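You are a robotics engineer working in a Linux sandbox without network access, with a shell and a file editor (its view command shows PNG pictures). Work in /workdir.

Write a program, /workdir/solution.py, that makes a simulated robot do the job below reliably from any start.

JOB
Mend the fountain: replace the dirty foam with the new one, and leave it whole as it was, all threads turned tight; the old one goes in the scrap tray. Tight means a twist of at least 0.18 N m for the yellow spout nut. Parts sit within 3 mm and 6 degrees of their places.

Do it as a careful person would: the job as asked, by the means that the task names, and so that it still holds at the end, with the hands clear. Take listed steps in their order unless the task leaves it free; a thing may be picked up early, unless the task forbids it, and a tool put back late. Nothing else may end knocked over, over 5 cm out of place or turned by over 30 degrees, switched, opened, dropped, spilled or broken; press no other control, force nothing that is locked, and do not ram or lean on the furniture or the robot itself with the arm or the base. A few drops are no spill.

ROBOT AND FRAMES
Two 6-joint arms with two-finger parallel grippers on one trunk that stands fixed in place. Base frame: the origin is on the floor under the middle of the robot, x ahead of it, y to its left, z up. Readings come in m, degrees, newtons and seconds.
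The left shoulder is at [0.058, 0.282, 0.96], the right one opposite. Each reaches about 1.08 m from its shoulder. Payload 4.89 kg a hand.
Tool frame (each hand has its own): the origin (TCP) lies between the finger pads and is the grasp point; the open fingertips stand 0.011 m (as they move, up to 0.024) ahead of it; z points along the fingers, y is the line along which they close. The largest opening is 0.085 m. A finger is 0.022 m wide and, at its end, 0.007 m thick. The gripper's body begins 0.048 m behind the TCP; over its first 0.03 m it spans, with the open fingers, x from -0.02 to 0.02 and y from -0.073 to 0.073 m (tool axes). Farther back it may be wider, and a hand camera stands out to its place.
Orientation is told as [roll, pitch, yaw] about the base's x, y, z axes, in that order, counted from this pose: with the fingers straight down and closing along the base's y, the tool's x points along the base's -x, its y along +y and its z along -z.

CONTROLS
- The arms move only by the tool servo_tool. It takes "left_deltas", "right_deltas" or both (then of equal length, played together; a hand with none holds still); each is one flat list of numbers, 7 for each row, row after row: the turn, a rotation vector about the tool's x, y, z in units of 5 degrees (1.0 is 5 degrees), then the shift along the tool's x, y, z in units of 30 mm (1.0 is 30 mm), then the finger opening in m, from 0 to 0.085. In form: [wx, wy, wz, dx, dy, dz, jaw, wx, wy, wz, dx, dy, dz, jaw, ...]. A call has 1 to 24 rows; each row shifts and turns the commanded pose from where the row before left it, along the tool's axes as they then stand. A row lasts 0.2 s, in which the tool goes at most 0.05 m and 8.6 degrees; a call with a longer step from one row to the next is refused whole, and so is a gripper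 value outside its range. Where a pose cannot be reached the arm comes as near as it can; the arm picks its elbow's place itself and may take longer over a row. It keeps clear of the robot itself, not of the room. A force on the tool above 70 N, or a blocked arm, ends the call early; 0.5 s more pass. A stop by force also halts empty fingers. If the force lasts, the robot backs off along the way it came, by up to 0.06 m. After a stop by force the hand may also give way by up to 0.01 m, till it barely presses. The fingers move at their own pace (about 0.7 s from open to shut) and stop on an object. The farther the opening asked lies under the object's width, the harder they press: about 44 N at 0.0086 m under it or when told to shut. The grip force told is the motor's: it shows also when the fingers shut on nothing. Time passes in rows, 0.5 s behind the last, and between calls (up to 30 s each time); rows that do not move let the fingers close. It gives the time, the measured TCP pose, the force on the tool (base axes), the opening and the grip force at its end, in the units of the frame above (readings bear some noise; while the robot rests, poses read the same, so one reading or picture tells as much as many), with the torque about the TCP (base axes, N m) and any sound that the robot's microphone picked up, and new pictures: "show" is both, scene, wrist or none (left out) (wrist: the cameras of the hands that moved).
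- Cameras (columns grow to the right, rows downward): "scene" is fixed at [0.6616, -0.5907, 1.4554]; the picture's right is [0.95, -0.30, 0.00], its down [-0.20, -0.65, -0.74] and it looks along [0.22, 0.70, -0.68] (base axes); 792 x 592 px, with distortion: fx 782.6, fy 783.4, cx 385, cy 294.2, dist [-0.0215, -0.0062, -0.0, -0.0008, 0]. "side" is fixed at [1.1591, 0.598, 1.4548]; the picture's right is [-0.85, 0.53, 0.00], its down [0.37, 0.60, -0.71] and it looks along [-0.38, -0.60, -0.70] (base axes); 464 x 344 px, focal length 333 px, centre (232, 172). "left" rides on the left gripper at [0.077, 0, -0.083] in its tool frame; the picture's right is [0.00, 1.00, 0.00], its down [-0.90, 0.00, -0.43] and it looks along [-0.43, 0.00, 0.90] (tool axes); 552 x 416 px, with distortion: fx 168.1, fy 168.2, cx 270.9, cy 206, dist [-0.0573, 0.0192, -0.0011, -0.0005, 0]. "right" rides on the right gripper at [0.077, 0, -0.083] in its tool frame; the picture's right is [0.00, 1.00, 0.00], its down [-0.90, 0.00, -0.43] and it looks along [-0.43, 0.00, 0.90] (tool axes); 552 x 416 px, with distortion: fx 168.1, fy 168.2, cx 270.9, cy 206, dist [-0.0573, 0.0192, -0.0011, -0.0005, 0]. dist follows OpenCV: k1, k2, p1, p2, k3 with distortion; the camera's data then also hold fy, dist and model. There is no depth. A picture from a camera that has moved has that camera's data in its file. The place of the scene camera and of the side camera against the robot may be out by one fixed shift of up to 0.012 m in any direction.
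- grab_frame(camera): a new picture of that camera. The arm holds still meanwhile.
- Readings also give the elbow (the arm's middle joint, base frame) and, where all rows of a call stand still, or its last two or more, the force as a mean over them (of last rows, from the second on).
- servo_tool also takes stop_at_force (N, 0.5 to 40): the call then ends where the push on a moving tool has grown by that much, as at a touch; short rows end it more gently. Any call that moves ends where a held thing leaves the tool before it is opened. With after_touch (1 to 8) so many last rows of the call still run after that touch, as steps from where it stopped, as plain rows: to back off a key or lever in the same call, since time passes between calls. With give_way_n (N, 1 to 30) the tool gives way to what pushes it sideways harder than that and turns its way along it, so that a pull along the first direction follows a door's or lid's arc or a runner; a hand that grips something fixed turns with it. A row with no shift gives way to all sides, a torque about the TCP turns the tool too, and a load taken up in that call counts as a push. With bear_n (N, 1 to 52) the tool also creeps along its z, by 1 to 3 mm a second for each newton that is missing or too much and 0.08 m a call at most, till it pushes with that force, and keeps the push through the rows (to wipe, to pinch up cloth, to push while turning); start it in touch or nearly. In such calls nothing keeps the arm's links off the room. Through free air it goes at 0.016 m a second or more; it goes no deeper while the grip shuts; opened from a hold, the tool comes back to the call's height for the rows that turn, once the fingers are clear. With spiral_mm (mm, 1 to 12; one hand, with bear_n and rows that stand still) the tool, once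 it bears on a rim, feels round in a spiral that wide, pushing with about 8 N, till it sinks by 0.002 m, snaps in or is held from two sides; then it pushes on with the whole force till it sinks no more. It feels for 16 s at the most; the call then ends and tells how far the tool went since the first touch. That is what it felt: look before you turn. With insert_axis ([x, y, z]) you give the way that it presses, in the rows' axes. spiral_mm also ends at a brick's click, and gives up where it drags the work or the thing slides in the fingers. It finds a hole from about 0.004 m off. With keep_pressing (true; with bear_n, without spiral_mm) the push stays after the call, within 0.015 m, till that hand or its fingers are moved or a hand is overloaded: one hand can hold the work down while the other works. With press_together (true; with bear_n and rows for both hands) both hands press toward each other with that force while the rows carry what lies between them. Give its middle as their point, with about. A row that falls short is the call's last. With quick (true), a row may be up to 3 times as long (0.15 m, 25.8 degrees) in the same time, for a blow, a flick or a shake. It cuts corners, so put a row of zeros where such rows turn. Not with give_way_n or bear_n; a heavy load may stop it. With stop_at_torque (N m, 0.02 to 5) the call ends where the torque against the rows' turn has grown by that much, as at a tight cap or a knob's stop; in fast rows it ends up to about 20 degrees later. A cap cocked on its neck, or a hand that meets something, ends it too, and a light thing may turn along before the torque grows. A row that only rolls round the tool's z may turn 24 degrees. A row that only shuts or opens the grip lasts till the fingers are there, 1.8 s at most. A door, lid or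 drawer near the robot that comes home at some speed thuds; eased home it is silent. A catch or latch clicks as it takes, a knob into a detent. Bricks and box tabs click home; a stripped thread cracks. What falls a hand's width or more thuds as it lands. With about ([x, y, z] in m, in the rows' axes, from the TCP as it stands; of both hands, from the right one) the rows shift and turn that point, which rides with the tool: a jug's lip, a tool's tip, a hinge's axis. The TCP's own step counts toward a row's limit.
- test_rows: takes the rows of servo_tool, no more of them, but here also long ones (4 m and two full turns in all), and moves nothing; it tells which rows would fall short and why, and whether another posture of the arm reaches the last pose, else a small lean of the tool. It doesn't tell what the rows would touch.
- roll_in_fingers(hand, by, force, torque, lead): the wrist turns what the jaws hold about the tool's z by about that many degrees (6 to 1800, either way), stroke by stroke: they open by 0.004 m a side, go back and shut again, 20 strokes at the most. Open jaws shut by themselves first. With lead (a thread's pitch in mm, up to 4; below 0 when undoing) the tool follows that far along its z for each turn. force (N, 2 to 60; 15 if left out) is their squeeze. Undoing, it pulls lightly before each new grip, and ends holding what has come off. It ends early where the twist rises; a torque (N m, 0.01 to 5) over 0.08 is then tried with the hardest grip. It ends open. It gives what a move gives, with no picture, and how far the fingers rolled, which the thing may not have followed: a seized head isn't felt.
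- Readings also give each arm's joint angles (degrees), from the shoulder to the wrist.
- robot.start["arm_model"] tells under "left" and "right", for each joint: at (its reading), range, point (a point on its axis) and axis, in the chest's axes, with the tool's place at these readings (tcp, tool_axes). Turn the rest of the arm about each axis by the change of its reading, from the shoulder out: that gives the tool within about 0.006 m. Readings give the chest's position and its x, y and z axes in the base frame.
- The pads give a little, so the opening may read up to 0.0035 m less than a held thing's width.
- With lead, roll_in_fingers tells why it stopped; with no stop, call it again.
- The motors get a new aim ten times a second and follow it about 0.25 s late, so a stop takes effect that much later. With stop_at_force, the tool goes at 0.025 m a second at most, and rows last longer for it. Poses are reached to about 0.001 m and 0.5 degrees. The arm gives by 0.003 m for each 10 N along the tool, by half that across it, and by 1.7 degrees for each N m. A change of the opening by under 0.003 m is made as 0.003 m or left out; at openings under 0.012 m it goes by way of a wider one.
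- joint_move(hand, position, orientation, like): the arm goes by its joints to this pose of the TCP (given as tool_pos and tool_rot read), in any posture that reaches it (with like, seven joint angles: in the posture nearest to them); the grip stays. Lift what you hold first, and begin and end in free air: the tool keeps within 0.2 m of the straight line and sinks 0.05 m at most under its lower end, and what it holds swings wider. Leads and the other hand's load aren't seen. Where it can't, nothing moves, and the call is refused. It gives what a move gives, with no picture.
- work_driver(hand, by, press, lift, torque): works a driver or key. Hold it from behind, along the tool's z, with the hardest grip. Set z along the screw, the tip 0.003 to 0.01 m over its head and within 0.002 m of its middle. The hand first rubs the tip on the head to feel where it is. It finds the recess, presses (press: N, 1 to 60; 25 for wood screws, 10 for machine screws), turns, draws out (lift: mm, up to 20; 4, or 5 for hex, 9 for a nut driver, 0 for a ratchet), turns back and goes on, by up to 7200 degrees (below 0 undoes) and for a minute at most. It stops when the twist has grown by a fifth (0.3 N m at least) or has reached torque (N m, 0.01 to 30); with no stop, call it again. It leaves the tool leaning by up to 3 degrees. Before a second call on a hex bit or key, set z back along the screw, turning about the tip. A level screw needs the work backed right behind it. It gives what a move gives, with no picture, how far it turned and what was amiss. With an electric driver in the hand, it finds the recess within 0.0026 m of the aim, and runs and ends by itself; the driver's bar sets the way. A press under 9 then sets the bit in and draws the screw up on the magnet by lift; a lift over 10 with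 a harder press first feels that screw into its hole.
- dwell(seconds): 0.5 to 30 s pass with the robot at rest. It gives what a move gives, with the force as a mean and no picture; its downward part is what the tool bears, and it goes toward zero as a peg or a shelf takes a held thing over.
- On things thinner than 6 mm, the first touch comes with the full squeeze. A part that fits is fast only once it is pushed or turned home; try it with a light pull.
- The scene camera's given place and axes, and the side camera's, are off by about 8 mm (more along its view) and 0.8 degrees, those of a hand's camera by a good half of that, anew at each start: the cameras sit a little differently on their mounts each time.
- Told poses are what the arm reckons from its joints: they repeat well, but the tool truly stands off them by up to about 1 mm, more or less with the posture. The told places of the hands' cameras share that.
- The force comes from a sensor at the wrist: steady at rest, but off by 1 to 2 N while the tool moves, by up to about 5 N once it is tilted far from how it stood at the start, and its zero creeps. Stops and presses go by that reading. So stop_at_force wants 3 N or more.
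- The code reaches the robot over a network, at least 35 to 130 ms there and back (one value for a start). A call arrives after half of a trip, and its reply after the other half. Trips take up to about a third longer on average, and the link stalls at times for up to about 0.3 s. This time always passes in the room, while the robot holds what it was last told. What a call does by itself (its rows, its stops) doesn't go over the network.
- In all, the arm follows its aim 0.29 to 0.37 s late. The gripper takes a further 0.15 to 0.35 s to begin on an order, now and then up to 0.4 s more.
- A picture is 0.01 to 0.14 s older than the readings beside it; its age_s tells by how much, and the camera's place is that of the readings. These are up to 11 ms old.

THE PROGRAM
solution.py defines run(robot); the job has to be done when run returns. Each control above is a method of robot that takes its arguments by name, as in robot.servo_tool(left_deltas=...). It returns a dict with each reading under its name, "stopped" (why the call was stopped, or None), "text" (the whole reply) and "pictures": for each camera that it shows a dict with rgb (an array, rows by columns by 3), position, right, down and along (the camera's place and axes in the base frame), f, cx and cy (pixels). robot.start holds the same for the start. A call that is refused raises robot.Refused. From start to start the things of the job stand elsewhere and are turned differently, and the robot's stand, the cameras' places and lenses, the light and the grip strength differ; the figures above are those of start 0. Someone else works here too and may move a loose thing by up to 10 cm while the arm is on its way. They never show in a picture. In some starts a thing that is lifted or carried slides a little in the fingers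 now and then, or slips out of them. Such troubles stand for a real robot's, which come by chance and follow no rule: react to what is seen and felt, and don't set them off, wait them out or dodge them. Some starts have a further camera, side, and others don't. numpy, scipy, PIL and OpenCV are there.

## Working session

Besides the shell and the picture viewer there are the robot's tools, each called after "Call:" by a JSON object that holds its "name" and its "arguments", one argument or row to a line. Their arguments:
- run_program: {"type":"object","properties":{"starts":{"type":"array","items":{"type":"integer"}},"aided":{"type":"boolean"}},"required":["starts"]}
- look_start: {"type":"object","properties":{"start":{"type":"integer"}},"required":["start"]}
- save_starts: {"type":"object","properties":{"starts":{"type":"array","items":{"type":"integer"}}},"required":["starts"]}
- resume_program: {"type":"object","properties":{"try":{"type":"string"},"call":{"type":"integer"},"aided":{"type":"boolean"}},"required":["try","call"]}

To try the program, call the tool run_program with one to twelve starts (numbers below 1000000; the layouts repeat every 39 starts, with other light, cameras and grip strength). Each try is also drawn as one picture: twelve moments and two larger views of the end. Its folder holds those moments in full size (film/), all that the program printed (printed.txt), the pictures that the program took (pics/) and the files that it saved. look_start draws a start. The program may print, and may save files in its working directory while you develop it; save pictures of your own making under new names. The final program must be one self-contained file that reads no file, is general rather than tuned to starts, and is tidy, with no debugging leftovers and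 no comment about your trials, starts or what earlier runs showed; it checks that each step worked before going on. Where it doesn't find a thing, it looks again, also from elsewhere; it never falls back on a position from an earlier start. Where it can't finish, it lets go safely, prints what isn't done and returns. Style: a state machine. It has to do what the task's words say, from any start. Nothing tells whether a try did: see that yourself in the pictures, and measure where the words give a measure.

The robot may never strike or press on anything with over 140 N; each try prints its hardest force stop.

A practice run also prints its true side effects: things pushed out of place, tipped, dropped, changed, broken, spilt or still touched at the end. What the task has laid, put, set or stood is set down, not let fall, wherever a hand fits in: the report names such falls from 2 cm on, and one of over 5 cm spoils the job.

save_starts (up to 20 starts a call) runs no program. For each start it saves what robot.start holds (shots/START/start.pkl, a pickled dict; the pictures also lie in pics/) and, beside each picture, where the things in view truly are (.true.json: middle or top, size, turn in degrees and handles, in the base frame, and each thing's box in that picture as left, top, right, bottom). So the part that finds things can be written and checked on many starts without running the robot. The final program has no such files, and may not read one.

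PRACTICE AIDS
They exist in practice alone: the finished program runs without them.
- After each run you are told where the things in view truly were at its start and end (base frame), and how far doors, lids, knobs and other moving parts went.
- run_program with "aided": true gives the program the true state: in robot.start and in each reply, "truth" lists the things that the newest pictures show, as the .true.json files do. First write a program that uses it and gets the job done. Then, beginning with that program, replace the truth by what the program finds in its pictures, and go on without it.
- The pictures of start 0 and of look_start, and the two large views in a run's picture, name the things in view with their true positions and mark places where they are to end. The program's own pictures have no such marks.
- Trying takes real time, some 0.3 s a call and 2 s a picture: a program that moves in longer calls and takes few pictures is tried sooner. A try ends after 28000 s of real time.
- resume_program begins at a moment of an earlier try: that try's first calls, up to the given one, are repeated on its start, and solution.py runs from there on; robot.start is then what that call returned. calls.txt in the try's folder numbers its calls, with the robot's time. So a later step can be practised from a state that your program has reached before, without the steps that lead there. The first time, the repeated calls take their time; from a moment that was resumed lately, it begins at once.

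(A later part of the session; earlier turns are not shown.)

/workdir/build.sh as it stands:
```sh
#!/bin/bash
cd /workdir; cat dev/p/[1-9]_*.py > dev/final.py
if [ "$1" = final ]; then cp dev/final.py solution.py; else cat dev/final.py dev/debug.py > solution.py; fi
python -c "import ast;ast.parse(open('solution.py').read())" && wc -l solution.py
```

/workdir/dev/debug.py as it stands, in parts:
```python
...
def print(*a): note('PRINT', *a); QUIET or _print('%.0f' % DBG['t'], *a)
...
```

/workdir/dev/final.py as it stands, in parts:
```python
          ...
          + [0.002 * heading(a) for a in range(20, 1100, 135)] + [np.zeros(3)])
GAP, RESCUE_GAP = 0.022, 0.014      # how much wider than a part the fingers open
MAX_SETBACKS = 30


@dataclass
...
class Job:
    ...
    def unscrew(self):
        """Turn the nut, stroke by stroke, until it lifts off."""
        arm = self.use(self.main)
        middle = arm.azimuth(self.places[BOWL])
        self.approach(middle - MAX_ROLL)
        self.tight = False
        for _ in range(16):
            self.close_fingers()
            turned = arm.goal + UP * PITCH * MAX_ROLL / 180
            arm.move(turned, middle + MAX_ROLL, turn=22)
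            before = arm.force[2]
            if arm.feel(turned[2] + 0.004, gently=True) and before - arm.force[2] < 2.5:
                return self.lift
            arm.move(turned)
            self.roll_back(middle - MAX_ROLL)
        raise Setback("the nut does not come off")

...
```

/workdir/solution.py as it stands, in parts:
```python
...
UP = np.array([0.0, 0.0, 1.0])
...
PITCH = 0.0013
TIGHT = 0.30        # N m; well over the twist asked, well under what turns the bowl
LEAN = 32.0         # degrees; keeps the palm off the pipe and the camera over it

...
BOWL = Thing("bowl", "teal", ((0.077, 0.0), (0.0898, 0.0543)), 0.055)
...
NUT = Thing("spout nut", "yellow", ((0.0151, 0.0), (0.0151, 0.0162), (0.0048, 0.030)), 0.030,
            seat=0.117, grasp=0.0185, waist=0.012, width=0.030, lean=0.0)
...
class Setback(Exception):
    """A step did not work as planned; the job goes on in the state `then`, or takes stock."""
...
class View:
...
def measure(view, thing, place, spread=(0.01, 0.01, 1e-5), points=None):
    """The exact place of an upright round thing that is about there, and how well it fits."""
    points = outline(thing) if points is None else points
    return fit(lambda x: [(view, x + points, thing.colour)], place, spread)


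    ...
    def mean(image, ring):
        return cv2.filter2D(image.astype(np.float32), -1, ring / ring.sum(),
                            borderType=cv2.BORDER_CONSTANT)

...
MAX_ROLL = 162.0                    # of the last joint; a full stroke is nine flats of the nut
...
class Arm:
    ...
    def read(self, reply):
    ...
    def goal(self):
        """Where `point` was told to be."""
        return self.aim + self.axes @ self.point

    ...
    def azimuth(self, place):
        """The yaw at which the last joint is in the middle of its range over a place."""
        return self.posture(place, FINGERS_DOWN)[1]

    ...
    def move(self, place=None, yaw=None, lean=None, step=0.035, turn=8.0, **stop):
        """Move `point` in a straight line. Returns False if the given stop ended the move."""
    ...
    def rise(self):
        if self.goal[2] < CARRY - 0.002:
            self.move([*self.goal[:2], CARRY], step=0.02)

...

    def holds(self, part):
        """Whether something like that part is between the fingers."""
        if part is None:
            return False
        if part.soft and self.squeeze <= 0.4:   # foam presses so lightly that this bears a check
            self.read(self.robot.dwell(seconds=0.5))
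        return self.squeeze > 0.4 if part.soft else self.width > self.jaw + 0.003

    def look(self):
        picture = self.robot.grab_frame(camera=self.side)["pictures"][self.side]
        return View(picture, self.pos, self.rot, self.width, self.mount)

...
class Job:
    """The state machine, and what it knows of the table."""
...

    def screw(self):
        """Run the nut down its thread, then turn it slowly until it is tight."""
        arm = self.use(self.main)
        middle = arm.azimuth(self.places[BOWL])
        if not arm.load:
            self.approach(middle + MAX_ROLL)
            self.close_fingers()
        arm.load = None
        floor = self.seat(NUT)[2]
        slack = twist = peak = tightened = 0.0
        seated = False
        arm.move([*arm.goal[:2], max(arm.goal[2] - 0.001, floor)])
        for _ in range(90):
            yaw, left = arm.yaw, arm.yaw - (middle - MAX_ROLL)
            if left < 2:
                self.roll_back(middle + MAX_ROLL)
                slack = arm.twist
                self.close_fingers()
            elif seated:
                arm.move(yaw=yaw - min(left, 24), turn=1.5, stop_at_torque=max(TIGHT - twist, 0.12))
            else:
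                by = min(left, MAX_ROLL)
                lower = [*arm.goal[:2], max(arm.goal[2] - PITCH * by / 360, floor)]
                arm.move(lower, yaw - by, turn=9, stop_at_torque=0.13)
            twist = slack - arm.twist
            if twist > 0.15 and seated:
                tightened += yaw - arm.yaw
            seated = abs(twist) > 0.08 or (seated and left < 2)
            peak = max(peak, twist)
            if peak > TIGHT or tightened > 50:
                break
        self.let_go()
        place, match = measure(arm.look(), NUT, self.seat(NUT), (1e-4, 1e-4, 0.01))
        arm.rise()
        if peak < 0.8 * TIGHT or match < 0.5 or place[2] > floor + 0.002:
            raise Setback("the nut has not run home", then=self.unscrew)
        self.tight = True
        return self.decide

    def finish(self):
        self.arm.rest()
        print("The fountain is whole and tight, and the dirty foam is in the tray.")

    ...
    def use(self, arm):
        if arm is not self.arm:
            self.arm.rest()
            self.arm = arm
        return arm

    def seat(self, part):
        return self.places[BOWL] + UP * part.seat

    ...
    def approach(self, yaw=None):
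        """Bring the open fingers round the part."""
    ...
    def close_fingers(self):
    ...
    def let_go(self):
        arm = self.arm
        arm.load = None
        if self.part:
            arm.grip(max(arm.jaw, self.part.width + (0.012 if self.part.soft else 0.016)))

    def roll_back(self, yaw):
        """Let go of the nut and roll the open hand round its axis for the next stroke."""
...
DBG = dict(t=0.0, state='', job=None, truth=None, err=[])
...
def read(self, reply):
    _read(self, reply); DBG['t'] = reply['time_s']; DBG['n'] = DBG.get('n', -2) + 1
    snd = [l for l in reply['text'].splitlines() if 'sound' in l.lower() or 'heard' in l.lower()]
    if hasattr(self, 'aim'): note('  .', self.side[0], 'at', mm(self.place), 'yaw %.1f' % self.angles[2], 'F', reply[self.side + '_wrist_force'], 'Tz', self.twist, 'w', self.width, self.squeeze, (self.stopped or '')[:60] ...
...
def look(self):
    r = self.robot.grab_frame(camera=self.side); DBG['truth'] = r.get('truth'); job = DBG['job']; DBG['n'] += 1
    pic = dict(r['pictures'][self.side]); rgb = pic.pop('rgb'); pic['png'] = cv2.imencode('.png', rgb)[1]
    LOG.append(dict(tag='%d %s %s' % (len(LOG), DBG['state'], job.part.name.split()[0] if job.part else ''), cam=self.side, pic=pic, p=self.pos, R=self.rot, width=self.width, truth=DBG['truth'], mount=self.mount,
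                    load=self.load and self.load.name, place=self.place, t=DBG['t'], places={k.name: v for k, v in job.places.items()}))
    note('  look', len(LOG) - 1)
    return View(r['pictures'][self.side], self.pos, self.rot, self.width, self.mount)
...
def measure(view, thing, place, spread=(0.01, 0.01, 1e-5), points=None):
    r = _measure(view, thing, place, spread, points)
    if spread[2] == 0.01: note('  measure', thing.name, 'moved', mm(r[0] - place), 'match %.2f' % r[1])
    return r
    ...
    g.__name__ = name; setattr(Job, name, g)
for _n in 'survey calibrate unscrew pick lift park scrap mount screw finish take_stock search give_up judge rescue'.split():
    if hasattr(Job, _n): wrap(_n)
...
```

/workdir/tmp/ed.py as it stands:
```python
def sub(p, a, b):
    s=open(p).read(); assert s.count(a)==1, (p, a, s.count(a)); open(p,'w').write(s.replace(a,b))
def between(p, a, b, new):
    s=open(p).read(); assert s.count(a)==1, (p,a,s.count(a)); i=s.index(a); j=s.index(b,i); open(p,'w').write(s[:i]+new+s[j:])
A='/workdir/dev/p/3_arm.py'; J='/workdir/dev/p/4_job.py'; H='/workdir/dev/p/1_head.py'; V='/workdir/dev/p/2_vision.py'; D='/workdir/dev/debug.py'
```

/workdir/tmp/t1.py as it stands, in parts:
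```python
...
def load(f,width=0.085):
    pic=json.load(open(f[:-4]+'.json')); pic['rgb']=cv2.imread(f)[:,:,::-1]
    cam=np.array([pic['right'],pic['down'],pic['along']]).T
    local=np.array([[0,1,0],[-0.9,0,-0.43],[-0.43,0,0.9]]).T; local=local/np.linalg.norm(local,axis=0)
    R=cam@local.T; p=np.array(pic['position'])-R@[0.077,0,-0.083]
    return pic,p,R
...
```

```bash
cd /workdir && for d in runs/027_start* runs/024_start*; do echo -n "$d: "; sed -n '/STATE screw/,/STATE finish/p' $d/trace.txt | awk '/torque grew/{n++; if(n==1){first=$0}} END{print n, first}' | cut -c1-120; done; python - <<'E'
import pickle
L=pickle.load(open('runs/029_start3116/log.pkl','rb'))
for t in L[-1]['truth']: print(t)
E
```

```text
runs/027_start3116:  
runs/027_start4000:  
runs/027_start4007:  
runs/027_start4014:  
runs/027_start4021:  
runs/027_start4028:  
runs/027_start4035:  
runs/027_start4042:  
runs/027_start4049:  
runs/027_start4056:  
runs/027_start4063:  
runs/027_start4070:  
runs/024_start3001: 27  616.4 #341   . l at [854.5, 151.7, 856.8] yaw -66.1 F [0.3, -0.1, -0.1] Tz -0.15 w 0.0295 35.0 stopped in row 8 (lef
runs/024_start3014: 25  554.0 #291   . l at [920.7, 221.3, 855.6] yaw -58.9 F [-0.7, 0.8, 0.5] Tz -0.13 w 0.0297 31.7 stopped in row 8 (left
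runs/024_start3027: 27  621.8 #331   . l at [852.4, 160.7, 857.0] yaw -74.5 F [0.1, 0.7, 0.6] Tz -0.14 w 0.0295 43.1 stopped in row 10 (left
runs/024_start3033: 27  599.9 #322   . l at [890.7, 183.1, 855.5] yaw -69.0 F [0.2, 0.8, 0.5] Tz -0.16 w 0.0296 37.3 stopped in row 9 (left 
runs/024_start3046: 24  590.1 #323   . l at [909.3, 202.8, 857.0] yaw -61.2 F [1.4, 0.4, -0.2] Tz -0.15 w 0.0295 27.6 stopped in row 8 (left
runs/024_start3059: 28  579.2 #317   . l at [878.3, 186.2, 858.4] yaw -60.8 F [-0.1, 0.4, 0.1] Tz -0.12 w 0.0308 29.8 stopped in row 8 (left
runs/024_start3062: 31  559.3 #320   . l at [854.3, 147.2, 857.2] yaw -75.2 F [1.1, 0.4, 0.0] Tz -0.15 w 0.0295 32.9 stopped in row 9 (left 
runs/024_start3075: 24  600.6 #314   . l at [913.4, 221.1, 856.8] yaw -60.9 F [-1.4, 1.3, 0.2] Tz -0.14 w 0.0308 36.9 stopped in row 9 (left
runs/024_start3088: 21  591.9 #334   . l at [900.7, 127.0, 856.1] yaw -73.2 F [-0.8, 1.3, 0.8] Tz -0.12 w 0.0295 33.2 stopped in row 9 (left
runs/024_start3090: 27  637.7 #360   . l at [894.9, 109.3, 855.5] yaw -64.0 F [-1.2, -1.1, 0.1] Tz -0.1 w 0.0296 34.2 stopped in row 8 (left
runs/024_start3103: 25  618.5 #329   . l at [861.3, 268.9, 855.9] yaw -57.2 F [0.8, -0.6, -0.1] Tz -0.13 w 0.0296 25.6 stopped in row 8 (lef
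runs/024_start3116:  
{'name': 'dog fountain bowl', 'centre': [0.816, 0.212, 0.806], 'size': [0.18, 0.18, 0.132], 'yaw': -27.0, 'tilt': 0, 'foot_top_z': [0.74, 0.872]}
{'name': 'new foam', 'centre': [0.905, -0.003, 0.754], 'size': [0.045, 0.043, 0.028], 'yaw': 90.0, 'tilt': 0, 'foot_top_z': [0.74, 0.768]}
{'name': 'white strainer cage', 'centre': [0.816, 0.212, 0.787], 'size': [0.056, 0.053, 0.035], 'yaw': -27.0, 'tilt': 0, 'foot_top_z': [0.77, 0.805]}
{'name': 'cream drinking dish', 'centre': [0.816, 0.212, 0.842], 'size': [0.116, 0.116, 0.03], 'yaw': -27.0, 'tilt': 0, 'foot_top_z': [0.827, 0.857]}
{'name': 'yellow spout nut', 'centre': [0.816, 0.212, 0.872], 'size': [0.031, 0.029, 0.03], 'yaw': -27.0, 'tilt': 0, 'foot_top_z': [0.857, 0.887]}
{'name': 'dirty foam', 'centre': [0.816, 0.212, 0.784], 'size': [0.045, 0.043, 0.028], 'yaw': -27.0, 'tilt': 0, 'foot_top_z': [0.77, 0.798]}
{'name': 'scrap tray', 'top': [0.915, -0.16, 0.744], 'size': [0.104, 0.104], 'yaw': -90.0}
{'name': 'leaflet', 'centre': [1.171, 0.06, 0.873], 'size': [0.42, 0.193, 0.265], 'yaw': -96.0, 'tilt': 0, 'foot_top_z': [0.74, 1.005]}
{'name': 'scrap tray', 'centre': [0.915, -0.16, 0.75], 'size': [0.11, 0.11, 0.02], 'yaw': -90.0, 'tilt': 0, 'foot_top_z': [0.74, 0.76]}sed: can't read runs/027_start3116/trace.txt: No such file or directory
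sed: can't read runs/027_start4000/trace.txt: No such file or directory
sed: can't read runs/027_start4007/trace.txt: No such file or directory
sed: can't read runs/027_start4014/trace.txt: No such file or directory
sed: can't read runs/027_start4021/trace.txt: No such file or directory
sed: can't read runs/027_start4028/trace.txt: No such file or directory
sed: can't read runs/027_start4035/trace.txt: No such file or directory
sed: can't read runs/027_start4042/trace.txt: No such file or directory
sed: can't read runs/027_start4049/trace.txt: No such file or directory
sed: can't read runs/027_start4056/trace.txt: No such file or directory
sed: can't read runs/027_start4063/trace.txt: No such file or directory
sed: can't read runs/027_start4070/trace.txt: No such file or directory
```

```bash
cd /workdir && cat > tmp/e_tight.py <<'E'
from ed import *
between(J, '    def screw(self):', '    def finish(self):', '''    def screw(self):
        """Run the nut down its thread, stroke by stroke, until it meets resistance."""
        arm = self.use(self.main)
        middle = arm.azimuth(self.places[BOWL])
        if not arm.load:
            self.approach(middle + MAX_ROLL)
            self.close_fingers()
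        arm.load = None
        floor = self.seat(NUT)[2]
        arm.move([*arm.goal[:2], max(arm.goal[2] - 0.001, floor)])
        for half_stroke in range(20):
            if half_stroke and half_stroke % 2 == 0:
                self.roll_back(middle + MAX_ROLL)
                self.close_fingers()
            lower = [*arm.goal[:2], max(arm.goal[2] - PITCH * MAX_ROLL / 360, floor)]
            if not arm.move(lower, arm.yaw - MAX_ROLL, turn=9, stop_at_torque=0.13):
                return self.tighten
        raise Setback("the nut does not run home", then=self.unscrew)

    def tighten(self):
        """Turn the nut on in small steps, feeling its twist, and see that it is right down."""
        arm = self.arm
        middle = arm.azimuth(self.places[BOWL])
        self.roll_back(arm.yaw + FLAT * round((middle - arm.yaw) / FLAT))
        slack = np.mean([arm.pause().twist for _ in range(4)])
        self.close_fingers()
        arm.move(arm.goal - BEAR * UP)
        twists = [0.0, 0.0]
        while len(twists) < 40 and np.mean(twists[-2:]) < TIGHT:
            arm.move(yaw=arm.yaw - 2)
            twists.append(arm.twist - slack)
        arm.move(arm.goal + BEAR * UP)
        self.let_go()
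        place, match = measure(arm.look(), NUT, self.seat(NUT), (1e-4, 1e-4, 0.01))
        arm.rise()
        if np.mean(twists[-2:]) < TIGHT:
            raise Setback("the nut is not tight yet", then=self.screw)
        if match < 0.5 or place[2] > self.seat(NUT)[2] + 0.002:
            raise Setback("the nut has jammed on its thread", then=self.unscrew)
        self.tight = True
        return self.decide

''')
sub(H, '''TIGHT = 0.30        # N m; well over the twist asked, well under what turns the bowl
''', '''FLAT = 36.0         # degrees from one flat of the nut to the next
TIGHT = 0.27        # N m; the twist asked, and room for the sensor's noise
BEAR = 0.004        # the arm gives by this to a push that keeps the bowl from turning along
''')
sub(A, '''        if part.soft and self.squeeze <= 0.4:   # foam presses so lightly that this bears a check
            self.read(self.robot.dwell(seconds=0.5))
''', '''        if part.soft and self.squeeze <= 0.4:   # foam presses so lightly that this bears a check
            self.pause()
''')
sub(A, '''    def holds(self, part):''', '''    def pause(self):
        """Stand still for new readings."""
        self.read(self.robot.dwell(seconds=0.5))
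        return self

    def holds(self, part):''')
sub(D, "mount screw finish", "mount screw tighten finish")
E
cd tmp && python e_tight.py && cd .. && cat > dev/exp6.py <<'E'

def rel(arm):
    arm.look(); n = [t for t in DBG['truth'] or [] if 'nut' in t['name']]; b = [t for t in DBG['truth'] or [] if 'bowl' in t['name']]
    return (n and n[0]['yaw'], b and b[0]['yaw'])
def unscrew(self):
    arm = self.use(self.main); middle = arm.azimuth(self.places[BOWL])
    self.approach(middle - MAX_ROLL); print('before', rel(arm)); self.close_fingers(); self.tight = False
    arm.move(arm.goal + UP * PITCH * MAX_ROLL / 180, middle + MAX_ROLL, turn=22)
    self.let_go(); arm.rise(); Job.unscrew = lambda self: None
    return self.screw
Job.unscrew = unscrew
def finish(self):
    arm = self.use(self.main); middle = arm.azimuth(self.places[BOWL])
    self.approach(middle - 20); print('after', rel(arm))
    print('slack', [arm.pause().twist for _ in range(6)], 'long', [arm.read(self.robot.dwell(seconds=3.0)) or arm.twist for _ in range(4)])
    slack = np.mean([arm.pause().twist for _ in range(4)]); self.close_fingers(); T = []
    arm.move(arm.goal - BEAR * UP)
    for k in range(22):
        arm.move(yaw=arm.yaw + 2); T.append(round(float(arm.twist - slack), 2))
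    print('BREAKAWAY', T); self.let_go(); print('end', rel(arm))
Job.finish = finish
E
./build.sh && cat dev/exp6.py >> solution.py
```

```text
1419 solution.py
```

Call:
{"name": "run_program", "arguments": {
  "starts": [3116,4014,3033],
  "aided": true
}}

```text
start 3116: the program ran to its end; ended at 94 s after 57 calls; force stops 0; side effects: none; picture: runs/030_start3116/film.png
truly, at the start (base frame, m): dog fountain bowl middle [0.816, 0.212, 0.806], turned -27.0 degrees; new foam middle [0.905, -0.003, 0.754], turned 90.0 degrees; white strainer cage middle [0.816, 0.212, 0.787], turned -27.0 degrees; cream drinking dish middle [0.816, 0.212, 0.842], turned -27.0 degrees; yellow spout nut middle [0.816, 0.212, 0.872], turned -27.0 degrees; dirty foam middle [0.816, 0.212, 0.784], turned -27.0 degrees; scrap tray top [0.915, -0.16, 0.744], turned -90.0 degrees
truly, at the end (base frame, m): dog fountain bowl middle [0.816, 0.212, 0.806], turned -27.0 degrees; new foam middle [0.905, -0.003, 0.754], turned 90.0 degrees; white strainer cage middle [0.816, 0.212, 0.787], turned -28.0 degrees; black carbon cartridge middle [0.816, 0.212, 0.816], turned -28.0 degrees; cream drinking dish middle [0.816, 0.212, 0.842], turned -29.0 degrees; yellow spout nut middle [0.816, 0.212, 0.872], turned -36.0 degrees; dirty foam middle [0.816, 0.212, 0.784], turned -27.0 degrees; scrap tray top [0.915, -0.16, 0.744], turned -90.0 degrees; leaflet middle [1.171, 0.06, 0.873], turned -96.0 degrees; scrap tray middle [0.915, -0.16, 0.75], turned -90.0 degrees
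42 before (-27.0, -27.0)

start 4014: the program ran to its end; ended at 94 s after 58 calls; force stops 0; side effects: none; picture: runs/030_start4014/film.png
truly, at the start (base frame, m): dog fountain bowl middle [0.835, 0.006, 0.806], turned -111.0 degrees; new foam middle [0.731, -0.204, 0.754], turned -87.0 degrees; white strainer cage middle [0.835, 0.006, 0.787], turned -111.0 degrees; black carbon cartridge middle [0.835, 0.006, 0.816], turned -111.0 degrees; cream drinking dish middle [0.835, 0.006, 0.842], turned -111.0 degrees; yellow spout nut middle [0.835, 0.006, 0.872], turned -111.0 degrees; dirty foam middle [0.835, 0.006, 0.784], turned -111.0 degrees; scrap tray top [0.915, -0.26, 0.744], turned -90.0 degrees
truly, at the end (base frame, m): dog fountain bowl middle [0.835, 0.006, 0.806], turned -111.0 degrees; new foam middle [0.731, -0.204, 0.754], turned -87.0 degrees; white strainer cage middle [0.835, 0.006, 0.787], turned -112.0 degrees; black carbon cartridge middle [0.835, 0.006, 0.816], turned -112.0 degrees; cream drinking dish middle [0.835, 0.006, 0.842], turned -113.0 degrees; yellow spout nut middle [0.835, 0.006, 0.872], turned -121.0 degrees; dirty foam middle [0.835, 0.006, 0.784], turned -111.0 degrees; scrap tray top [0.915, -0.26, 0.744], turned -90.0 degrees; leaflet middle [1.107, 0.117, 0.873], turned -90.0 degrees; scrap tray middle [0.915, -0.26, 0.75], turned -90.0 degrees
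42 before (-111.0, -111.0)

start 3033: the program ran to its end; ended at 95 s after 56 calls; force stops 0; side effects: none; picture: runs/030_start3033/film.png
truly, at the start (base frame, m): dog fountain bowl middle [0.892, 0.181, 0.806], turned -124.0 degrees; new foam middle [0.676, 0.015, 0.754], turned 113.0 degrees; white strainer cage middle [0.892, 0.181, 0.787], turned -124.0 degrees; black carbon cartridge middle [0.892, 0.181, 0.816], turned -124.0 degrees; cream drinking dish middle [0.892, 0.181, 0.842], turned -124.0 degrees; yellow spout nut middle [0.892, 0.181, 0.872], turned -124.0 degrees; dirty foam middle [0.892, 0.181, 0.784], turned -124.0 degrees; scrap tray top [0.811, -0.103, 0.744], turned 88.0 degrees; scrap tray middle [0.811, -0.103, 0.75], turned 88.0 degrees
truly, at the end (base frame, m): dog fountain bowl middle [0.892, 0.183, 0.806], turned -125.0 degrees; new foam middle [0.676, 0.015, 0.754], turned 113.0 degrees; white strainer cage middle [0.892, 0.183, 0.787], turned -126.0 degrees; black carbon cartridge middle [0.892, 0.183, 0.816], turned -126.0 degrees; cream drinking dish middle [0.892, 0.183, 0.842], turned -126.0 degrees; yellow spout nut middle [0.892, 0.183, 0.872], turned -134.0 degrees; dirty foam middle [0.892, 0.183, 0.784], turned -125.0 degrees; scrap tray top [0.811, -0.103, 0.744], turned 88.0 degrees; leaflet middle [1.162, 0.032, 0.873], turned -88.0 degrees; scrap tray middle [0.811, -0.103, 0.75], turned 88.0 degrees
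44 before (-124.0, -124.0)
```

```bash
cd /workdir && for s in 3116 3033; do sed -n '/STATE screw/,$p' runs/030_start$s/trace.txt | cut -c1-150; done; sed -i 's/Job.unscrew = lambda self: None/Job.unscrew = finish/' dev/exp6.py;  ./build.sh && cat dev/exp6.py >> solution.py
```

```text
  50.8 #27 STATE screw spout nut left
  52.3 #28   . l at [815.6, 212.9, 893.6] yaw 156.2 F [-0.3, 0.1, -0.4] Tz -0.02 w 0.0517 0.0 
  53.6 #29   . l at [815.8, 211.8, 893.5] yaw 156.2 F [-0.4, 0.0, -0.5] Tz -0.02 w 0.0517 0.0 
  53.6 #30   look 8
  53.6 #30   locate bowl [815.6, 212.6, 740.2] err [-0.4, 0.6, 0.2] tilt 0
  53.6 #30   locate spout nut [815.1, 212.8, 857.2] err [-0.9, 0.8, -0.8] tilt 0
  53.6 #30   measure spout nut moved [-0.0, -0.1, 1.6] match 0.98
  54.9 #31   . l at [815.8, 211.8, 893.5] yaw 156.2 F [-0.2, 0.3, -0.3] Tz 0.0 w 0.0517 0.0 
  56.2 #32   . l at [815.6, 212.9, 894.6] yaw 156.7 F [0.0, 0.1, -0.5] Tz 0.0 w 0.0517 0.0 
  58.5 #33   . l at [815.4, 212.9, 858.9] yaw 156.7 F [0.3, -0.1, 0.2] Tz 0.0 w 0.0517 0.2 
  60.0 #34   . l at [815.6, 212.3, 859.8] yaw 156.7 F [-0.5, -2.7, 0.8] Tz -0.02 w 0.0295 29.4 
  61.1 #35   . l at [815.5, 212.3, 859.8] yaw 156.7 F [-3.9, -1.6, 2.5] Tz -0.03 w 0.0295 29.1 
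  65.4 #36   . l at [815.9, 212.4, 859.3] yaw -5.0 F [0.2, -3.5, 3.0] Tz 0.02 w 0.0295 29.0 
  69.9 #37   . l at [815.5, 212.4, 858.4] yaw -164.7 F [-1.2, -1.0, 0.5] Tz -0.14 w 0.0295 28.1 stopped in row 18 (left hand): the torque grew by the 
  69.9 #37 STATE tighten spout nut left
  71.2 #38   . l at [815.5, 212.4, 858.4] yaw -164.7 F [-0.6, -0.1, 0.3] Tz 0.0 w 0.0456 0.1 
  73.5 #39   . l at [815.3, 212.3, 858.2] yaw -20.5 F [-0.5, 0.0, -0.6] Tz 0.0 w 0.0456 0.1 
  74.6 #40   . l at [815.3, 212.3, 858.2] yaw -20.6 F [-0.2, -0.1, -0.1] Tz 0.0 w 0.0456 0.1 
  75.7 #41   . l at [815.3, 212.3, 858.2] yaw -20.6 F [-0.1, 0.3, -0.2] Tz 0.01 w 0.0456 0.0 
  76.7 #42   . l at [815.3, 212.3, 858.2] yaw -20.6 F [-0.5, 0.0, -0.2] Tz -0.01 w 0.0456 0.0 
  77.8 #43   . l at [815.3, 212.3, 858.2] yaw -20.6 F [-0.4, 0.1, -0.3] Tz 0.0 w 0.0456 0.2 
  79.9 #44   . l at [815.3, 212.5, 858.3] yaw -20.7 F [-0.3, 0.6, 0.1] Tz -0.03 w 0.0295 35.3 
  81.0 #45   . l at [815.4, 212.5, 858.3] yaw -20.7 F [-1.5, 0.4, 7.1] Tz -0.01 w 0.0295 35.3 
  82.2 #46   . l at [815.3, 212.5, 858.3] yaw -22.4 F [-2.5, 0.6, 7.2] Tz 0.11 w 0.0295 35.3 
  83.3 #47   . l at [815.4, 212.5, 858.3] yaw -24.2 F [-1.7, -0.4, 6.5] Tz 0.16 w 0.0295 35.9 
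  84.4 #48   . l at [815.4, 212.5, 858.2] yaw -26.0 F [-2.2, -0.2, 7.7] Tz 0.13 w 0.0295 35.1 
  85.5 #49   . l at [815.4, 212.6, 858.2] yaw -28.3 F [-1.9, 0.2, 7.7] Tz 0.2 w 0.0295 35.5 
  86.6 #50   . l at [815.6, 212.5, 858.2] yaw -29.9 F [-1.2, 0.2, 5.9] Tz 0.21 w 0.0295 35.6 
  87.7 #51   . l at [815.6, 212.5, 858.2] yaw -32.1 F [-1.4, 0.8, 6.5] Tz 0.25 w 0.0295 35.4 
  88.8 #52   . l at [815.6, 212.5, 858.1] yaw -33.8 F [-1.5, 0.6, 6.7] Tz 0.28 w 0.0295 35.4 
  89.9 #53   . l at [815.6, 212.5, 858.1] yaw -35.8 F [-1.9, 0.2, 7.1] Tz 0.3 w 0.0295 35.0 
  91.0 #54   . l at [815.6, 212.5, 858.1] yaw -36.2 F [-1.4, 0.0, 0.9] Tz 0.08 w 0.0295 35.3 
  92.3 #55   . l at [815.6, 212.5, 858.1] yaw -36.7 F [-0.4, 0.3, -0.4] Tz -0.02 w 0.0463 0.2 
  92.3 #56   look 9
  92.3 #56   measure spout nut moved [-0.0, -0.0, 0.5] match 0.96
  93.8 #57   . l at [815.7, 212.4, 894.3] yaw -36.7 F [-0.5, 0.1, -0.3] Tz -0.02 w 0.0468 0.2 
  52.3 #28 STATE screw spout nut left
  53.7 #29   . l at [891.6, 181.6, 893.8] yaw 154.8 F [-0.7, -1.0, -0.2] Tz -0.01 w 0.0524 0.0 
  55.1 #30   . l at [892.5, 181.9, 894.0] yaw 154.8 F [-0.6, -0.8, -0.3] Tz 0.0 w 0.0524 0.0 
  55.1 #31   look 8
  55.1 #31   locate bowl [892.2, 182.4, 739.5] err [0.2, 1.4, -0.5] tilt 0
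  55.1 #31   locate spout nut [891.5, 182.4, 856.5] err [-0.5, 1.4, -1.5] tilt 0
  55.1 #31   measure spout nut moved [-0.2, -0.0, 0.3] match 0.89
  56.5 #32   . l at [892.5, 181.8, 894.0] yaw 154.8 F [-0.7, -0.7, -0.1] Tz 0.0 w 0.0524 0.0 
  57.9 #33   . l at [891.5, 183.4, 894.1] yaw 155.3 F [-0.4, -0.9, 0.4] Tz 0.0 w 0.0524 0.0 
  60.3 #34   . l at [891.7, 183.5, 856.9] yaw 155.3 F [-0.9, -1.0, 0.5] Tz -0.01 w 0.0524 0.0 
  61.9 #35   . l at [891.3, 182.0, 857.4] yaw 155.2 F [-1.6, -4.0, 0.8] Tz 0.0 w 0.0296 30.6 
  63.1 #36   . l at [891.3, 182.0, 857.4] yaw 155.2 F [-2.0, -4.2, 0.9] Tz 0.0 w 0.0296 29.8 
  67.5 #37   . l at [892.7, 181.7, 856.6] yaw -6.9 F [1.0, -4.4, 1.1] Tz 0.06 w 0.0296 30.9 
  71.9 #38   . l at [891.1, 183.4, 855.9] yaw -159.5 F [0.5, 1.3, 0.1] Tz -0.15 w 0.0296 30.3 stopped in row 18 (left hand): the torque grew by the am
  71.9 #38 STATE tighten spout nut left
  73.3 #39   . l at [890.9, 182.5, 856.0] yaw -159.0 F [-0.1, -0.6, 0.4] Tz 0.0 w 0.0456 0.0 
  75.7 #40   . l at [890.9, 182.9, 856.2] yaw -15.1 F [0.2, -0.6, 0.1] Tz -0.01 w 0.0456 0.2 
  76.8 #41   . l at [891.0, 182.9, 856.2] yaw -15.1 F [0.2, -0.8, 0.2] Tz -0.01 w 0.0456 0.0 
  77.9 #42   . l at [891.0, 182.9, 856.2] yaw -15.1 F [0.3, -0.8, -0.1] Tz 0.0 w 0.0456 0.1 
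  79.0 #43   . l at [891.0, 182.9, 856.2] yaw -15.2 F [0.2, -0.5, 0.0] Tz 0.0 w 0.0456 0.1 
  80.2 #44   . l at [891.0, 182.9, 856.2] yaw -15.2 F [0.3, -0.5, 0.1] Tz 0.0 w 0.0456 0.1 
  82.5 #45   . l at [891.2, 183.8, 856.6] yaw -15.1 F [0.1, 1.3, 0.3] Tz 0.01 w 0.0296 37.3 
  83.7 #46   . l at [891.2, 183.8, 856.6] yaw -15.1 F [-0.7, 1.4, 6.6] Tz 0.0 w 0.0296 37.1 
  84.9 #47   . l at [891.2, 183.8, 856.6] yaw -16.6 F [-1.2, -0.3, 7.0] Tz 0.18 w 0.0296 37.2 
  86.1 #48   . l at [891.2, 183.8, 856.6] yaw -18.5 F [0.3, 1.4, 6.6] Tz 0.1 w 0.0296 37.4 
  87.3 #49   . l at [891.2, 183.9, 856.5] yaw -20.7 F [-1.4, 4.1, 8.2] Tz 0.28 w 0.0296 37.1 
  88.5 #50   . l at [891.3, 183.9, 856.5] yaw -22.3 F [-0.1, 0.8, 6.9] Tz 0.12 w 0.0296 37.7 
  89.7 #51   . l at [891.2, 183.9, 856.4] yaw -24.4 F [-2.1, 1.7, 8.5] Tz 0.28 w 0.0296 37.4 
  90.9 #52   . l at [891.2, 183.9, 856.4] yaw -26.3 F [-3.3, 1.3, 8.4] Tz 0.34 w 0.0296 37.3 
  92.2 #53   . l at [891.3, 183.9, 856.4] yaw -26.7 F [0.9, 3.5, 0.6] Tz 0.1 w 0.0296 37.5 
  93.6 #54   . l at [891.5, 182.8, 856.1] yaw -27.1 F [-0.6, -0.7, 0.8] Tz 0.0 w 0.0464 0.1 
  93.6 #55   look 9
  93.6 #55   measure spout nut moved [0.3, 0.3, -0.3] match 0.79
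  95.2 #56   . l at [891.1, 183.0, 893.8] yaw -27.1 F [-0.6, -0.8, 0.1] Tz 0.01 w 0.0464 0.1 
1419 solution.py
```

Call:
{"name": "run_program", "arguments": {
  "starts": [3116,4042,3033],
  "aided": true
}}

```text
start 3116: the program ran to its end; ended at 150 s after 102 calls; force stops 0; side effects: none; picture: runs/031_start3116/film.png
truly, at the start (base frame, m): dog fountain bowl middle [0.816, 0.212, 0.806], turned -27.0 degrees; new foam middle [0.905, -0.003, 0.754], turned 90.0 degrees; white strainer cage middle [0.816, 0.212, 0.787], turned -27.0 degrees; cream drinking dish middle [0.816, 0.212, 0.842], turned -27.0 degrees; yellow spout nut middle [0.816, 0.212, 0.872], turned -27.0 degrees; dirty foam middle [0.816, 0.212, 0.784], turned -27.0 degrees; scrap tray top [0.915, -0.16, 0.744], turned -90.0 degrees
truly, at the end (base frame, m): dog fountain bowl middle [0.816, 0.212, 0.806], turned -27.0 degrees; new foam middle [0.905, -0.003, 0.754], turned 90.0 degrees; white strainer cage middle [0.816, 0.212, 0.787], turned -27.0 degrees; black carbon cartridge middle [0.816, 0.212, 0.816], turned -27.0 degrees; cream drinking dish middle [0.816, 0.212, 0.842], turned -27.0 degrees; yellow spout nut middle [0.816, 0.212, 0.872], turned 8.0 degrees; dirty foam middle [0.816, 0.212, 0.784], turned -27.0 degrees; scrap tray top [0.915, -0.16, 0.744], turned -90.0 degrees; leaflet middle [1.171, 0.06, 0.873], turned -96.0 degrees; scrap tray middle [0.915, -0.16, 0.75], turned -90.0 degrees
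40 before (-27.0, -27.0)
96 after (-37.0, -27.0)
117 slack [0.0, 0.0, 0.0, 0.0, 0.0, 0.0] long [-0.01, 0.0, 0.0, 0.0]
148 BREAKAWAY [-0.28, -0.28, -0.23, -0.23, -0.14, -0.15, -0.12, -0.11, -0.07, -0.06, -0.04, -0.1, -0.07, -0.05, -0.06, -0.05, -0.04, -0.01, 0.03, -0.02, -0.06, -0.06]
150 end (8.0, -27.0)

start 4042: the program ran to its end; ended at 158 s after 106 calls; force stops 0; side effects: none; picture: runs/031_start4042/film.png
truly, at the start (base frame, m): dog fountain bowl middle [0.909, 0.166, 0.806], turned -139.0 degrees; new foam middle [0.849, -0.076, 0.754], turned -79.0 degrees; white strainer cage middle [0.909, 0.166, 0.787], turned -139.0 degrees; black carbon cartridge middle [0.909, 0.166, 0.816], turned -139.0 degrees; cream drinking dish middle [0.909, 0.166, 0.842], turned -139.0 degrees; yellow spout nut middle [0.909, 0.166, 0.872], turned -139.0 degrees; dirty foam middle [0.909, 0.166, 0.784], turned -139.0 degrees; scrap tray top [0.965, -0.11, 0.744], turned -90.0 degrees
truly, at the end (base frame, m): dog fountain bowl middle [0.909, 0.165, 0.806], turned -140.0 degrees; new foam middle [0.849, -0.076, 0.754], turned -79.0 degrees; white strainer cage middle [0.909, 0.165, 0.787], turned -139.0 degrees; black carbon cartridge middle [0.909, 0.165, 0.816], turned -139.0 degrees; cream drinking dish middle [0.909, 0.165, 0.842], turned -139.0 degrees; yellow spout nut middle [0.909, 0.165, 0.872], turned -105.0 degrees; dirty foam middle [0.909, 0.165, 0.784], turned -140.0 degrees; scrap tray top [0.965, -0.11, 0.744], turned -90.0 degrees; leaflet middle [1.19, 0.254, 0.873], turned -90.0 degrees; scrap tray middle [0.965, -0.11, 0.75], turned -90.0 degrees
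42 before (-139.0, -139.0)
106 after (-149.0, -140.0)
126 slack [-0.01, -0.01, -0.02, -0.01, -0.01, -0.01] long [-0.02, -0.01, -0.01, -0.02]
157 BREAKAWAY [-0.25, -0.24, -0.2, -0.15, -0.2, -0.09, -0.14, -0.09, -0.11, -0.05, -0.04, -0.08, -0.05, -0.03, -0.01, -0.02, -0.04, -0.03, -0.01, -0.02, -0.03, -0.04]
158 end (-105.0, -140.0)

start 3033: the program ran to its end; ended at 152 s after 97 calls; force stops 0; side effects: none; picture: runs/031_start3033/film.png
truly, at the start (base frame, m): dog fountain bowl middle [0.892, 0.181, 0.806], turned -124.0 degrees; new foam middle [0.676, 0.015, 0.754], turned 113.0 degrees; white strainer cage middle [0.892, 0.181, 0.787], turned -124.0 degrees; black carbon cartridge middle [0.892, 0.181, 0.816], turned -124.0 degrees; cream drinking dish middle [0.892, 0.181, 0.842], turned -124.0 degrees; yellow spout nut middle [0.892, 0.181, 0.872], turned -124.0 degrees; dirty foam middle [0.892, 0.181, 0.784], turned -124.0 degrees; scrap tray top [0.811, -0.103, 0.744], turned 88.0 degrees; scrap tray middle [0.811, -0.103, 0.75], turned 88.0 degrees
truly, at the end (base frame, m): dog fountain bowl middle [0.892, 0.182, 0.806], turned -124.0 degrees; new foam middle [0.676, 0.015, 0.754], turned 113.0 degrees; white strainer cage middle [0.892, 0.182, 0.787], turned -123.0 degrees; black carbon cartridge middle [0.892, 0.182, 0.816], turned -123.0 degrees; cream drinking dish middle [0.892, 0.182, 0.842], turned -123.0 degrees; yellow spout nut middle [0.892, 0.182, 0.872], turned -91.0 degrees; dirty foam middle [0.892, 0.182, 0.784], turned -124.0 degrees; scrap tray top [0.811, -0.103, 0.744], turned 88.0 degrees; leaflet middle [1.162, 0.032, 0.873], turned -88.0 degrees; scrap tray middle [0.811, -0.103, 0.75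], turned 88.0 degrees
38 before (-124.0, -124.0)
95 after (-132.0, -124.0)
116 slack [0.03, 0.01, 0.02, 0.02, 0.01, 0.02] long [0.02, 0.02, 0.02, 0.03]
150 BREAKAWAY [-0.28, -0.22, -0.24, -0.2, -0.13, -0.07, -0.14, -0.08, -0.05, -0.06, -0.08, -0.06, -0.08, -0.03, -0.05, -0.03, -0.01, -0.03, -0.03, 0.02, -0.02, -0.05]
152 end (-91.0, -124.0)
```

```bash
cd /workdir && cat > tmp/e_tight2.py <<'E'
from ed import *
between(J, '''        arm.load = None
        floor = self.seat(NUT)[2]''', '    def finish(self):', '''        arm.load = None
        for stroke in range(10):
            push = UP * (BEAR if stroke else 0.001)     # lightly until the thread has caught
            lower = max(arm.goal[2] - STROKE, self.seat(NUT)[2])
            turned = np.array([*arm.goal[:2], lower])
            arm.move(arm.goal - push)
            if not arm.move(turned - push, middle - MAX_ROLL, turn=9, stop_at_torque=0.13):
                return self.tighten
            arm.move(turned)
            self.roll_back(middle + MAX_ROLL)
            self.close_fingers()
        raise Setback("the nut does not run home", then=self.unscrew)

    def tighten(self):
        """Turn the nut on in small steps, feeling its twist, and see that it is right down."""
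        arm = self.arm
        middle = arm.azimuth(self.places[BOWL])
        self.roll_back(arm.yaw + FLAT * round((middle - arm.yaw) / FLAT))
        slack = np.mean([arm.pause().twist for _ in range(3)])
        self.close_fingers()
        arm.move(arm.goal - BEAR * UP)
        twists = [0.0] * 3
        while len(twists) < 40 and np.mean(twists[-3:]) < TIGHT:
            arm.move(yaw=arm.yaw - 2)
            twists.append(arm.twist - slack)
        arm.move(arm.goal + BEAR * UP)
        self.let_go()
        place, match = measure(arm.look(), NUT, self.seat(NUT), (1e-4, 1e-4, 0.01))
        arm.rise()
        if np.mean(twists[-3:]) < TIGHT:
            raise Setback("the nut is not tight yet", then=self.screw)
        if match < 0.5 or place[2] > self.seat(NUT)[2] + 0.002:
            raise Setback("the nut has jammed on its thread", then=self.unscrew)
        self.tight = True
        return self.decide

''')
sub(J, '''        for _ in range(16):
            self.close_fingers()
            turned = arm.goal + UP * PITCH * MAX_ROLL / 180
''', '''        for stroke in range(16):
            self.close_fingers()
            turned = arm.goal + STROKE * UP
            if stroke == 0:
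                arm.move(arm.goal - BEAR * UP)
''')
sub(J, '''GAP, RESCUE_GAP = 0.022, 0.014      # how much wider than a part the fingers open
''', '''GAP, RESCUE_GAP = 0.022, 0.014      # how much wider than a part the fingers open
STROKE = PITCH * MAX_ROLL / 180     # how far the nut travels in one stroke
BEAR = 0.004                        # aiming this much lower pushes so that the bowl cannot turn
''')
sub(H, '''BEAR = 0.004        # the arm gives by this to a push that keeps the bowl from turning along
''', '')
sub(H, "TIGHT = 0.27 ", "TIGHT = 0.26 ")
E
cd tmp && python e_tight2.py && cd .. && cat > dev/exp4.py <<'E'

_finish = Job.finish
def finish(self):
    arm = self.use(self.main); middle = arm.azimuth(self.places[BOWL])
    self.approach(middle - 20); slack = np.mean([arm.pause().twist for _ in range(3)]); self.close_fingers(); T = []
    arm.move(arm.goal - BEAR * UP)
    for k in range(10):
        arm.move(yaw=arm.yaw + 2); T.append(round(float(slack - arm.twist), 2))
    print('BREAKAWAY', T); arm.move(arm.goal + BEAR * UP); self.let_go()
    return _finish(self)
Job.finish = finish
E
./build.sh && cat dev/exp4.py >> solution.py; awk 'length>100' dev/final.py
```

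```text
1423 solution.py
```

Call:
{"name": "run_program", "arguments": {
  "starts": [3116,4042,3033,4049],
  "aided": true
}}

```text
start 3116: the program ran to its end; ended at 667 s after 383 calls; force stops 0; side effects: none; picture: runs/032_start3116/film.png
truly, at the start (base frame, m): dog fountain bowl middle [0.816, 0.212, 0.806], turned -27.0 degrees; new foam middle [0.905, -0.003, 0.754], turned 90.0 degrees; white strainer cage middle [0.816, 0.212, 0.787], turned -27.0 degrees; cream drinking dish middle [0.816, 0.212, 0.842], turned -27.0 degrees; yellow spout nut middle [0.816, 0.212, 0.872], turned -27.0 degrees; dirty foam middle [0.816, 0.212, 0.784], turned -27.0 degrees; scrap tray top [0.915, -0.16, 0.744], turned -90.0 degrees
truly, at the end (base frame, m): dog fountain bowl middle [0.816, 0.212, 0.806], turned -27.0 degrees; new foam middle [0.816, 0.213, 0.784], turned 111.0 degrees; white strainer cage middle [0.815, 0.213, 0.787], turned -29.0 degrees; black carbon cartridge middle [0.817, 0.212, 0.816], turned -29.0 degrees; cream drinking dish middle [0.816, 0.213, 0.842], turned -29.0 degrees; yellow spout nut middle [0.816, 0.212, 0.872], turned 68.0 degrees; dirty foam middle [0.917, -0.161, 0.758], turned -58.0 degrees; scrap tray top [0.915, -0.16, 0.744], turned -90.0 degrees
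659 BREAKAWAY [0.23, 0.22, 0.18, 0.1, 0.13, 0.04, 0.02, 0.04, 0.02, 0.21]
666 The fountain is whole and tight, and the dirty foam is in the tray.

start 4042: the program ran to its end; ended at 651 s after 380 calls; force stops 0; side effects: none; picture: runs/032_start4042/film.png
truly, at the start (base frame, m): dog fountain bowl middle [0.909, 0.166, 0.806], turned -139.0 degrees; new foam middle [0.849, -0.076, 0.754], turned -79.0 degrees; white strainer cage middle [0.909, 0.166, 0.787], turned -139.0 degrees; black carbon cartridge middle [0.909, 0.166, 0.816], turned -139.0 degrees; cream drinking dish middle [0.909, 0.166, 0.842], turned -139.0 degrees; yellow spout nut middle [0.909, 0.166, 0.872], turned -139.0 degrees; dirty foam middle [0.909, 0.166, 0.784], turned -139.0 degrees; scrap tray top [0.965, -0.11, 0.744], turned -90.0 degrees
truly, at the end (base frame, m): dog fountain bowl middle [0.909, 0.165, 0.806], turned -139.0 degrees; new foam middle [0.91, 0.165, 0.784], turned -69.0 degrees; white strainer cage middle [0.909, 0.166, 0.787], turned -147.0 degrees; black carbon cartridge middle [0.909, 0.165, 0.816], turned -140.0 degrees; cream drinking dish middle [0.91, 0.166, 0.842], turned -139.0 degrees; yellow spout nut middle [0.909, 0.165, 0.872], turned -22.0 degrees; dirty foam middle [0.965, -0.11, 0.758], turned -167.0 degrees; scrap tray top [0.965, -0.11, 0.744], turned -90.0 degrees
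360 pick: the cage has been moved
643 BREAKAWAY [0.29, 0.25, 0.2, 0.15, 0.13, 0.12, 0.09, 0.07, 0.08, 0.09]
651 The fountain is whole and tight, and the dirty foam is in the tray.

start 3033: the program ran to its end; ended at 706 s after 393 calls; force stops 0; side effects: none; picture: runs/032_start3033/film.png
truly, at the start (base frame, m): dog fountain bowl middle [0.892, 0.181, 0.806], turned -124.0 degrees; new foam middle [0.676, 0.015, 0.754], turned 113.0 degrees; white strainer cage middle [0.892, 0.181, 0.787], turned -124.0 degrees; black carbon cartridge middle [0.892, 0.181, 0.816], turned -124.0 degrees; cream drinking dish middle [0.892, 0.181, 0.842], turned -124.0 degrees; yellow spout nut middle [0.892, 0.181, 0.872], turned -124.0 degrees; dirty foam middle [0.892, 0.181, 0.784], turned -124.0 degrees; scrap tray top [0.811, -0.103, 0.744], turned 88.0 degrees; scrap tray middle [0.811, -0.103, 0.75], turned 88.0 degrees
truly, at the end (base frame, m): dog fountain bowl middle [0.892, 0.182, 0.806], turned -123.0 degrees; new foam middle [0.893, 0.182, 0.784], turned 129.0 degrees; white strainer cage middle [0.892, 0.182, 0.787], turned -124.0 degrees; black carbon cartridge middle [0.893, 0.181, 0.816], turned -123.0 degrees; cream drinking dish middle [0.893, 0.182, 0.842], turned -119.0 degrees; yellow spout nut middle [0.892, 0.182, 0.872], turned -42.0 degrees; dirty foam middle [0.811, -0.102, 0.758], turned -143.0 degrees; scrap tray top [0.811, -0.103, 0.744], turned 88.0 degrees
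406 pick: the dish has been moved
476 park: the spout nut has to be taken anew
697 BREAKAWAY [0.27, 0.29, 0.26, 0.23, 0.18, 0.13, 0.08, 0.02, 0.21, 0.32]
706 The fountain is whole and tight, and the dirty foam is in the tray.

start 4049: the program ran to its end; ended at 656 s after 382 calls; force stops 0; side effects: none; picture: runs/032_start4049/film.png
truly, at the start (base frame, m): dog fountain bowl middle [0.792, 0.166, 0.806], turned -150.0 degrees; new foam middle [0.745, -0.074, 0.754], turned 100.0 degrees; white strainer cage middle [0.792, 0.166, 0.787], turned -150.0 degrees; cream drinking dish middle [0.792, 0.166, 0.842], turned -150.0 degrees; yellow spout nut middle [0.792, 0.166, 0.872], turned -150.0 degrees; dirty foam middle [0.792, 0.166, 0.784], turned -150.0 degrees; scrap tray top [0.915, -0.21, 0.744], turned -90.0 degrees; scrap tray middle [0.915, -0.21, 0.75], turned -90.0 degrees
truly, at the end (base frame, m): dog fountain bowl middle [0.793, 0.166, 0.806], turned -150.0 degrees; new foam middle [0.793, 0.166, 0.784], turned 110.0 degrees; white strainer cage middle [0.793, 0.166, 0.787], turned -149.0 degrees; black carbon cartridge middle [0.792, 0.166, 0.816], turned -150.0 degrees; cream drinking dish middle [0.793, 0.166, 0.842], turned -144.0 degrees; yellow spout nut middle [0.793, 0.166, 0.872], turned -45.0 degrees; dirty foam middle [0.914, -0.209, 0.758], turned -166.0 degrees; scrap tray top [0.915, -0.21, 0.744], turned -90.0 degrees
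431 pick: the dish has been moved
649 BREAKAWAY [-0.0, 0.24, 0.34, 0.34, 0.25, 0.2, 0.18, 0.14, 0.15, 0.16]
656 The fountain is whole and tight, and the dirty foam is in the tray.
```

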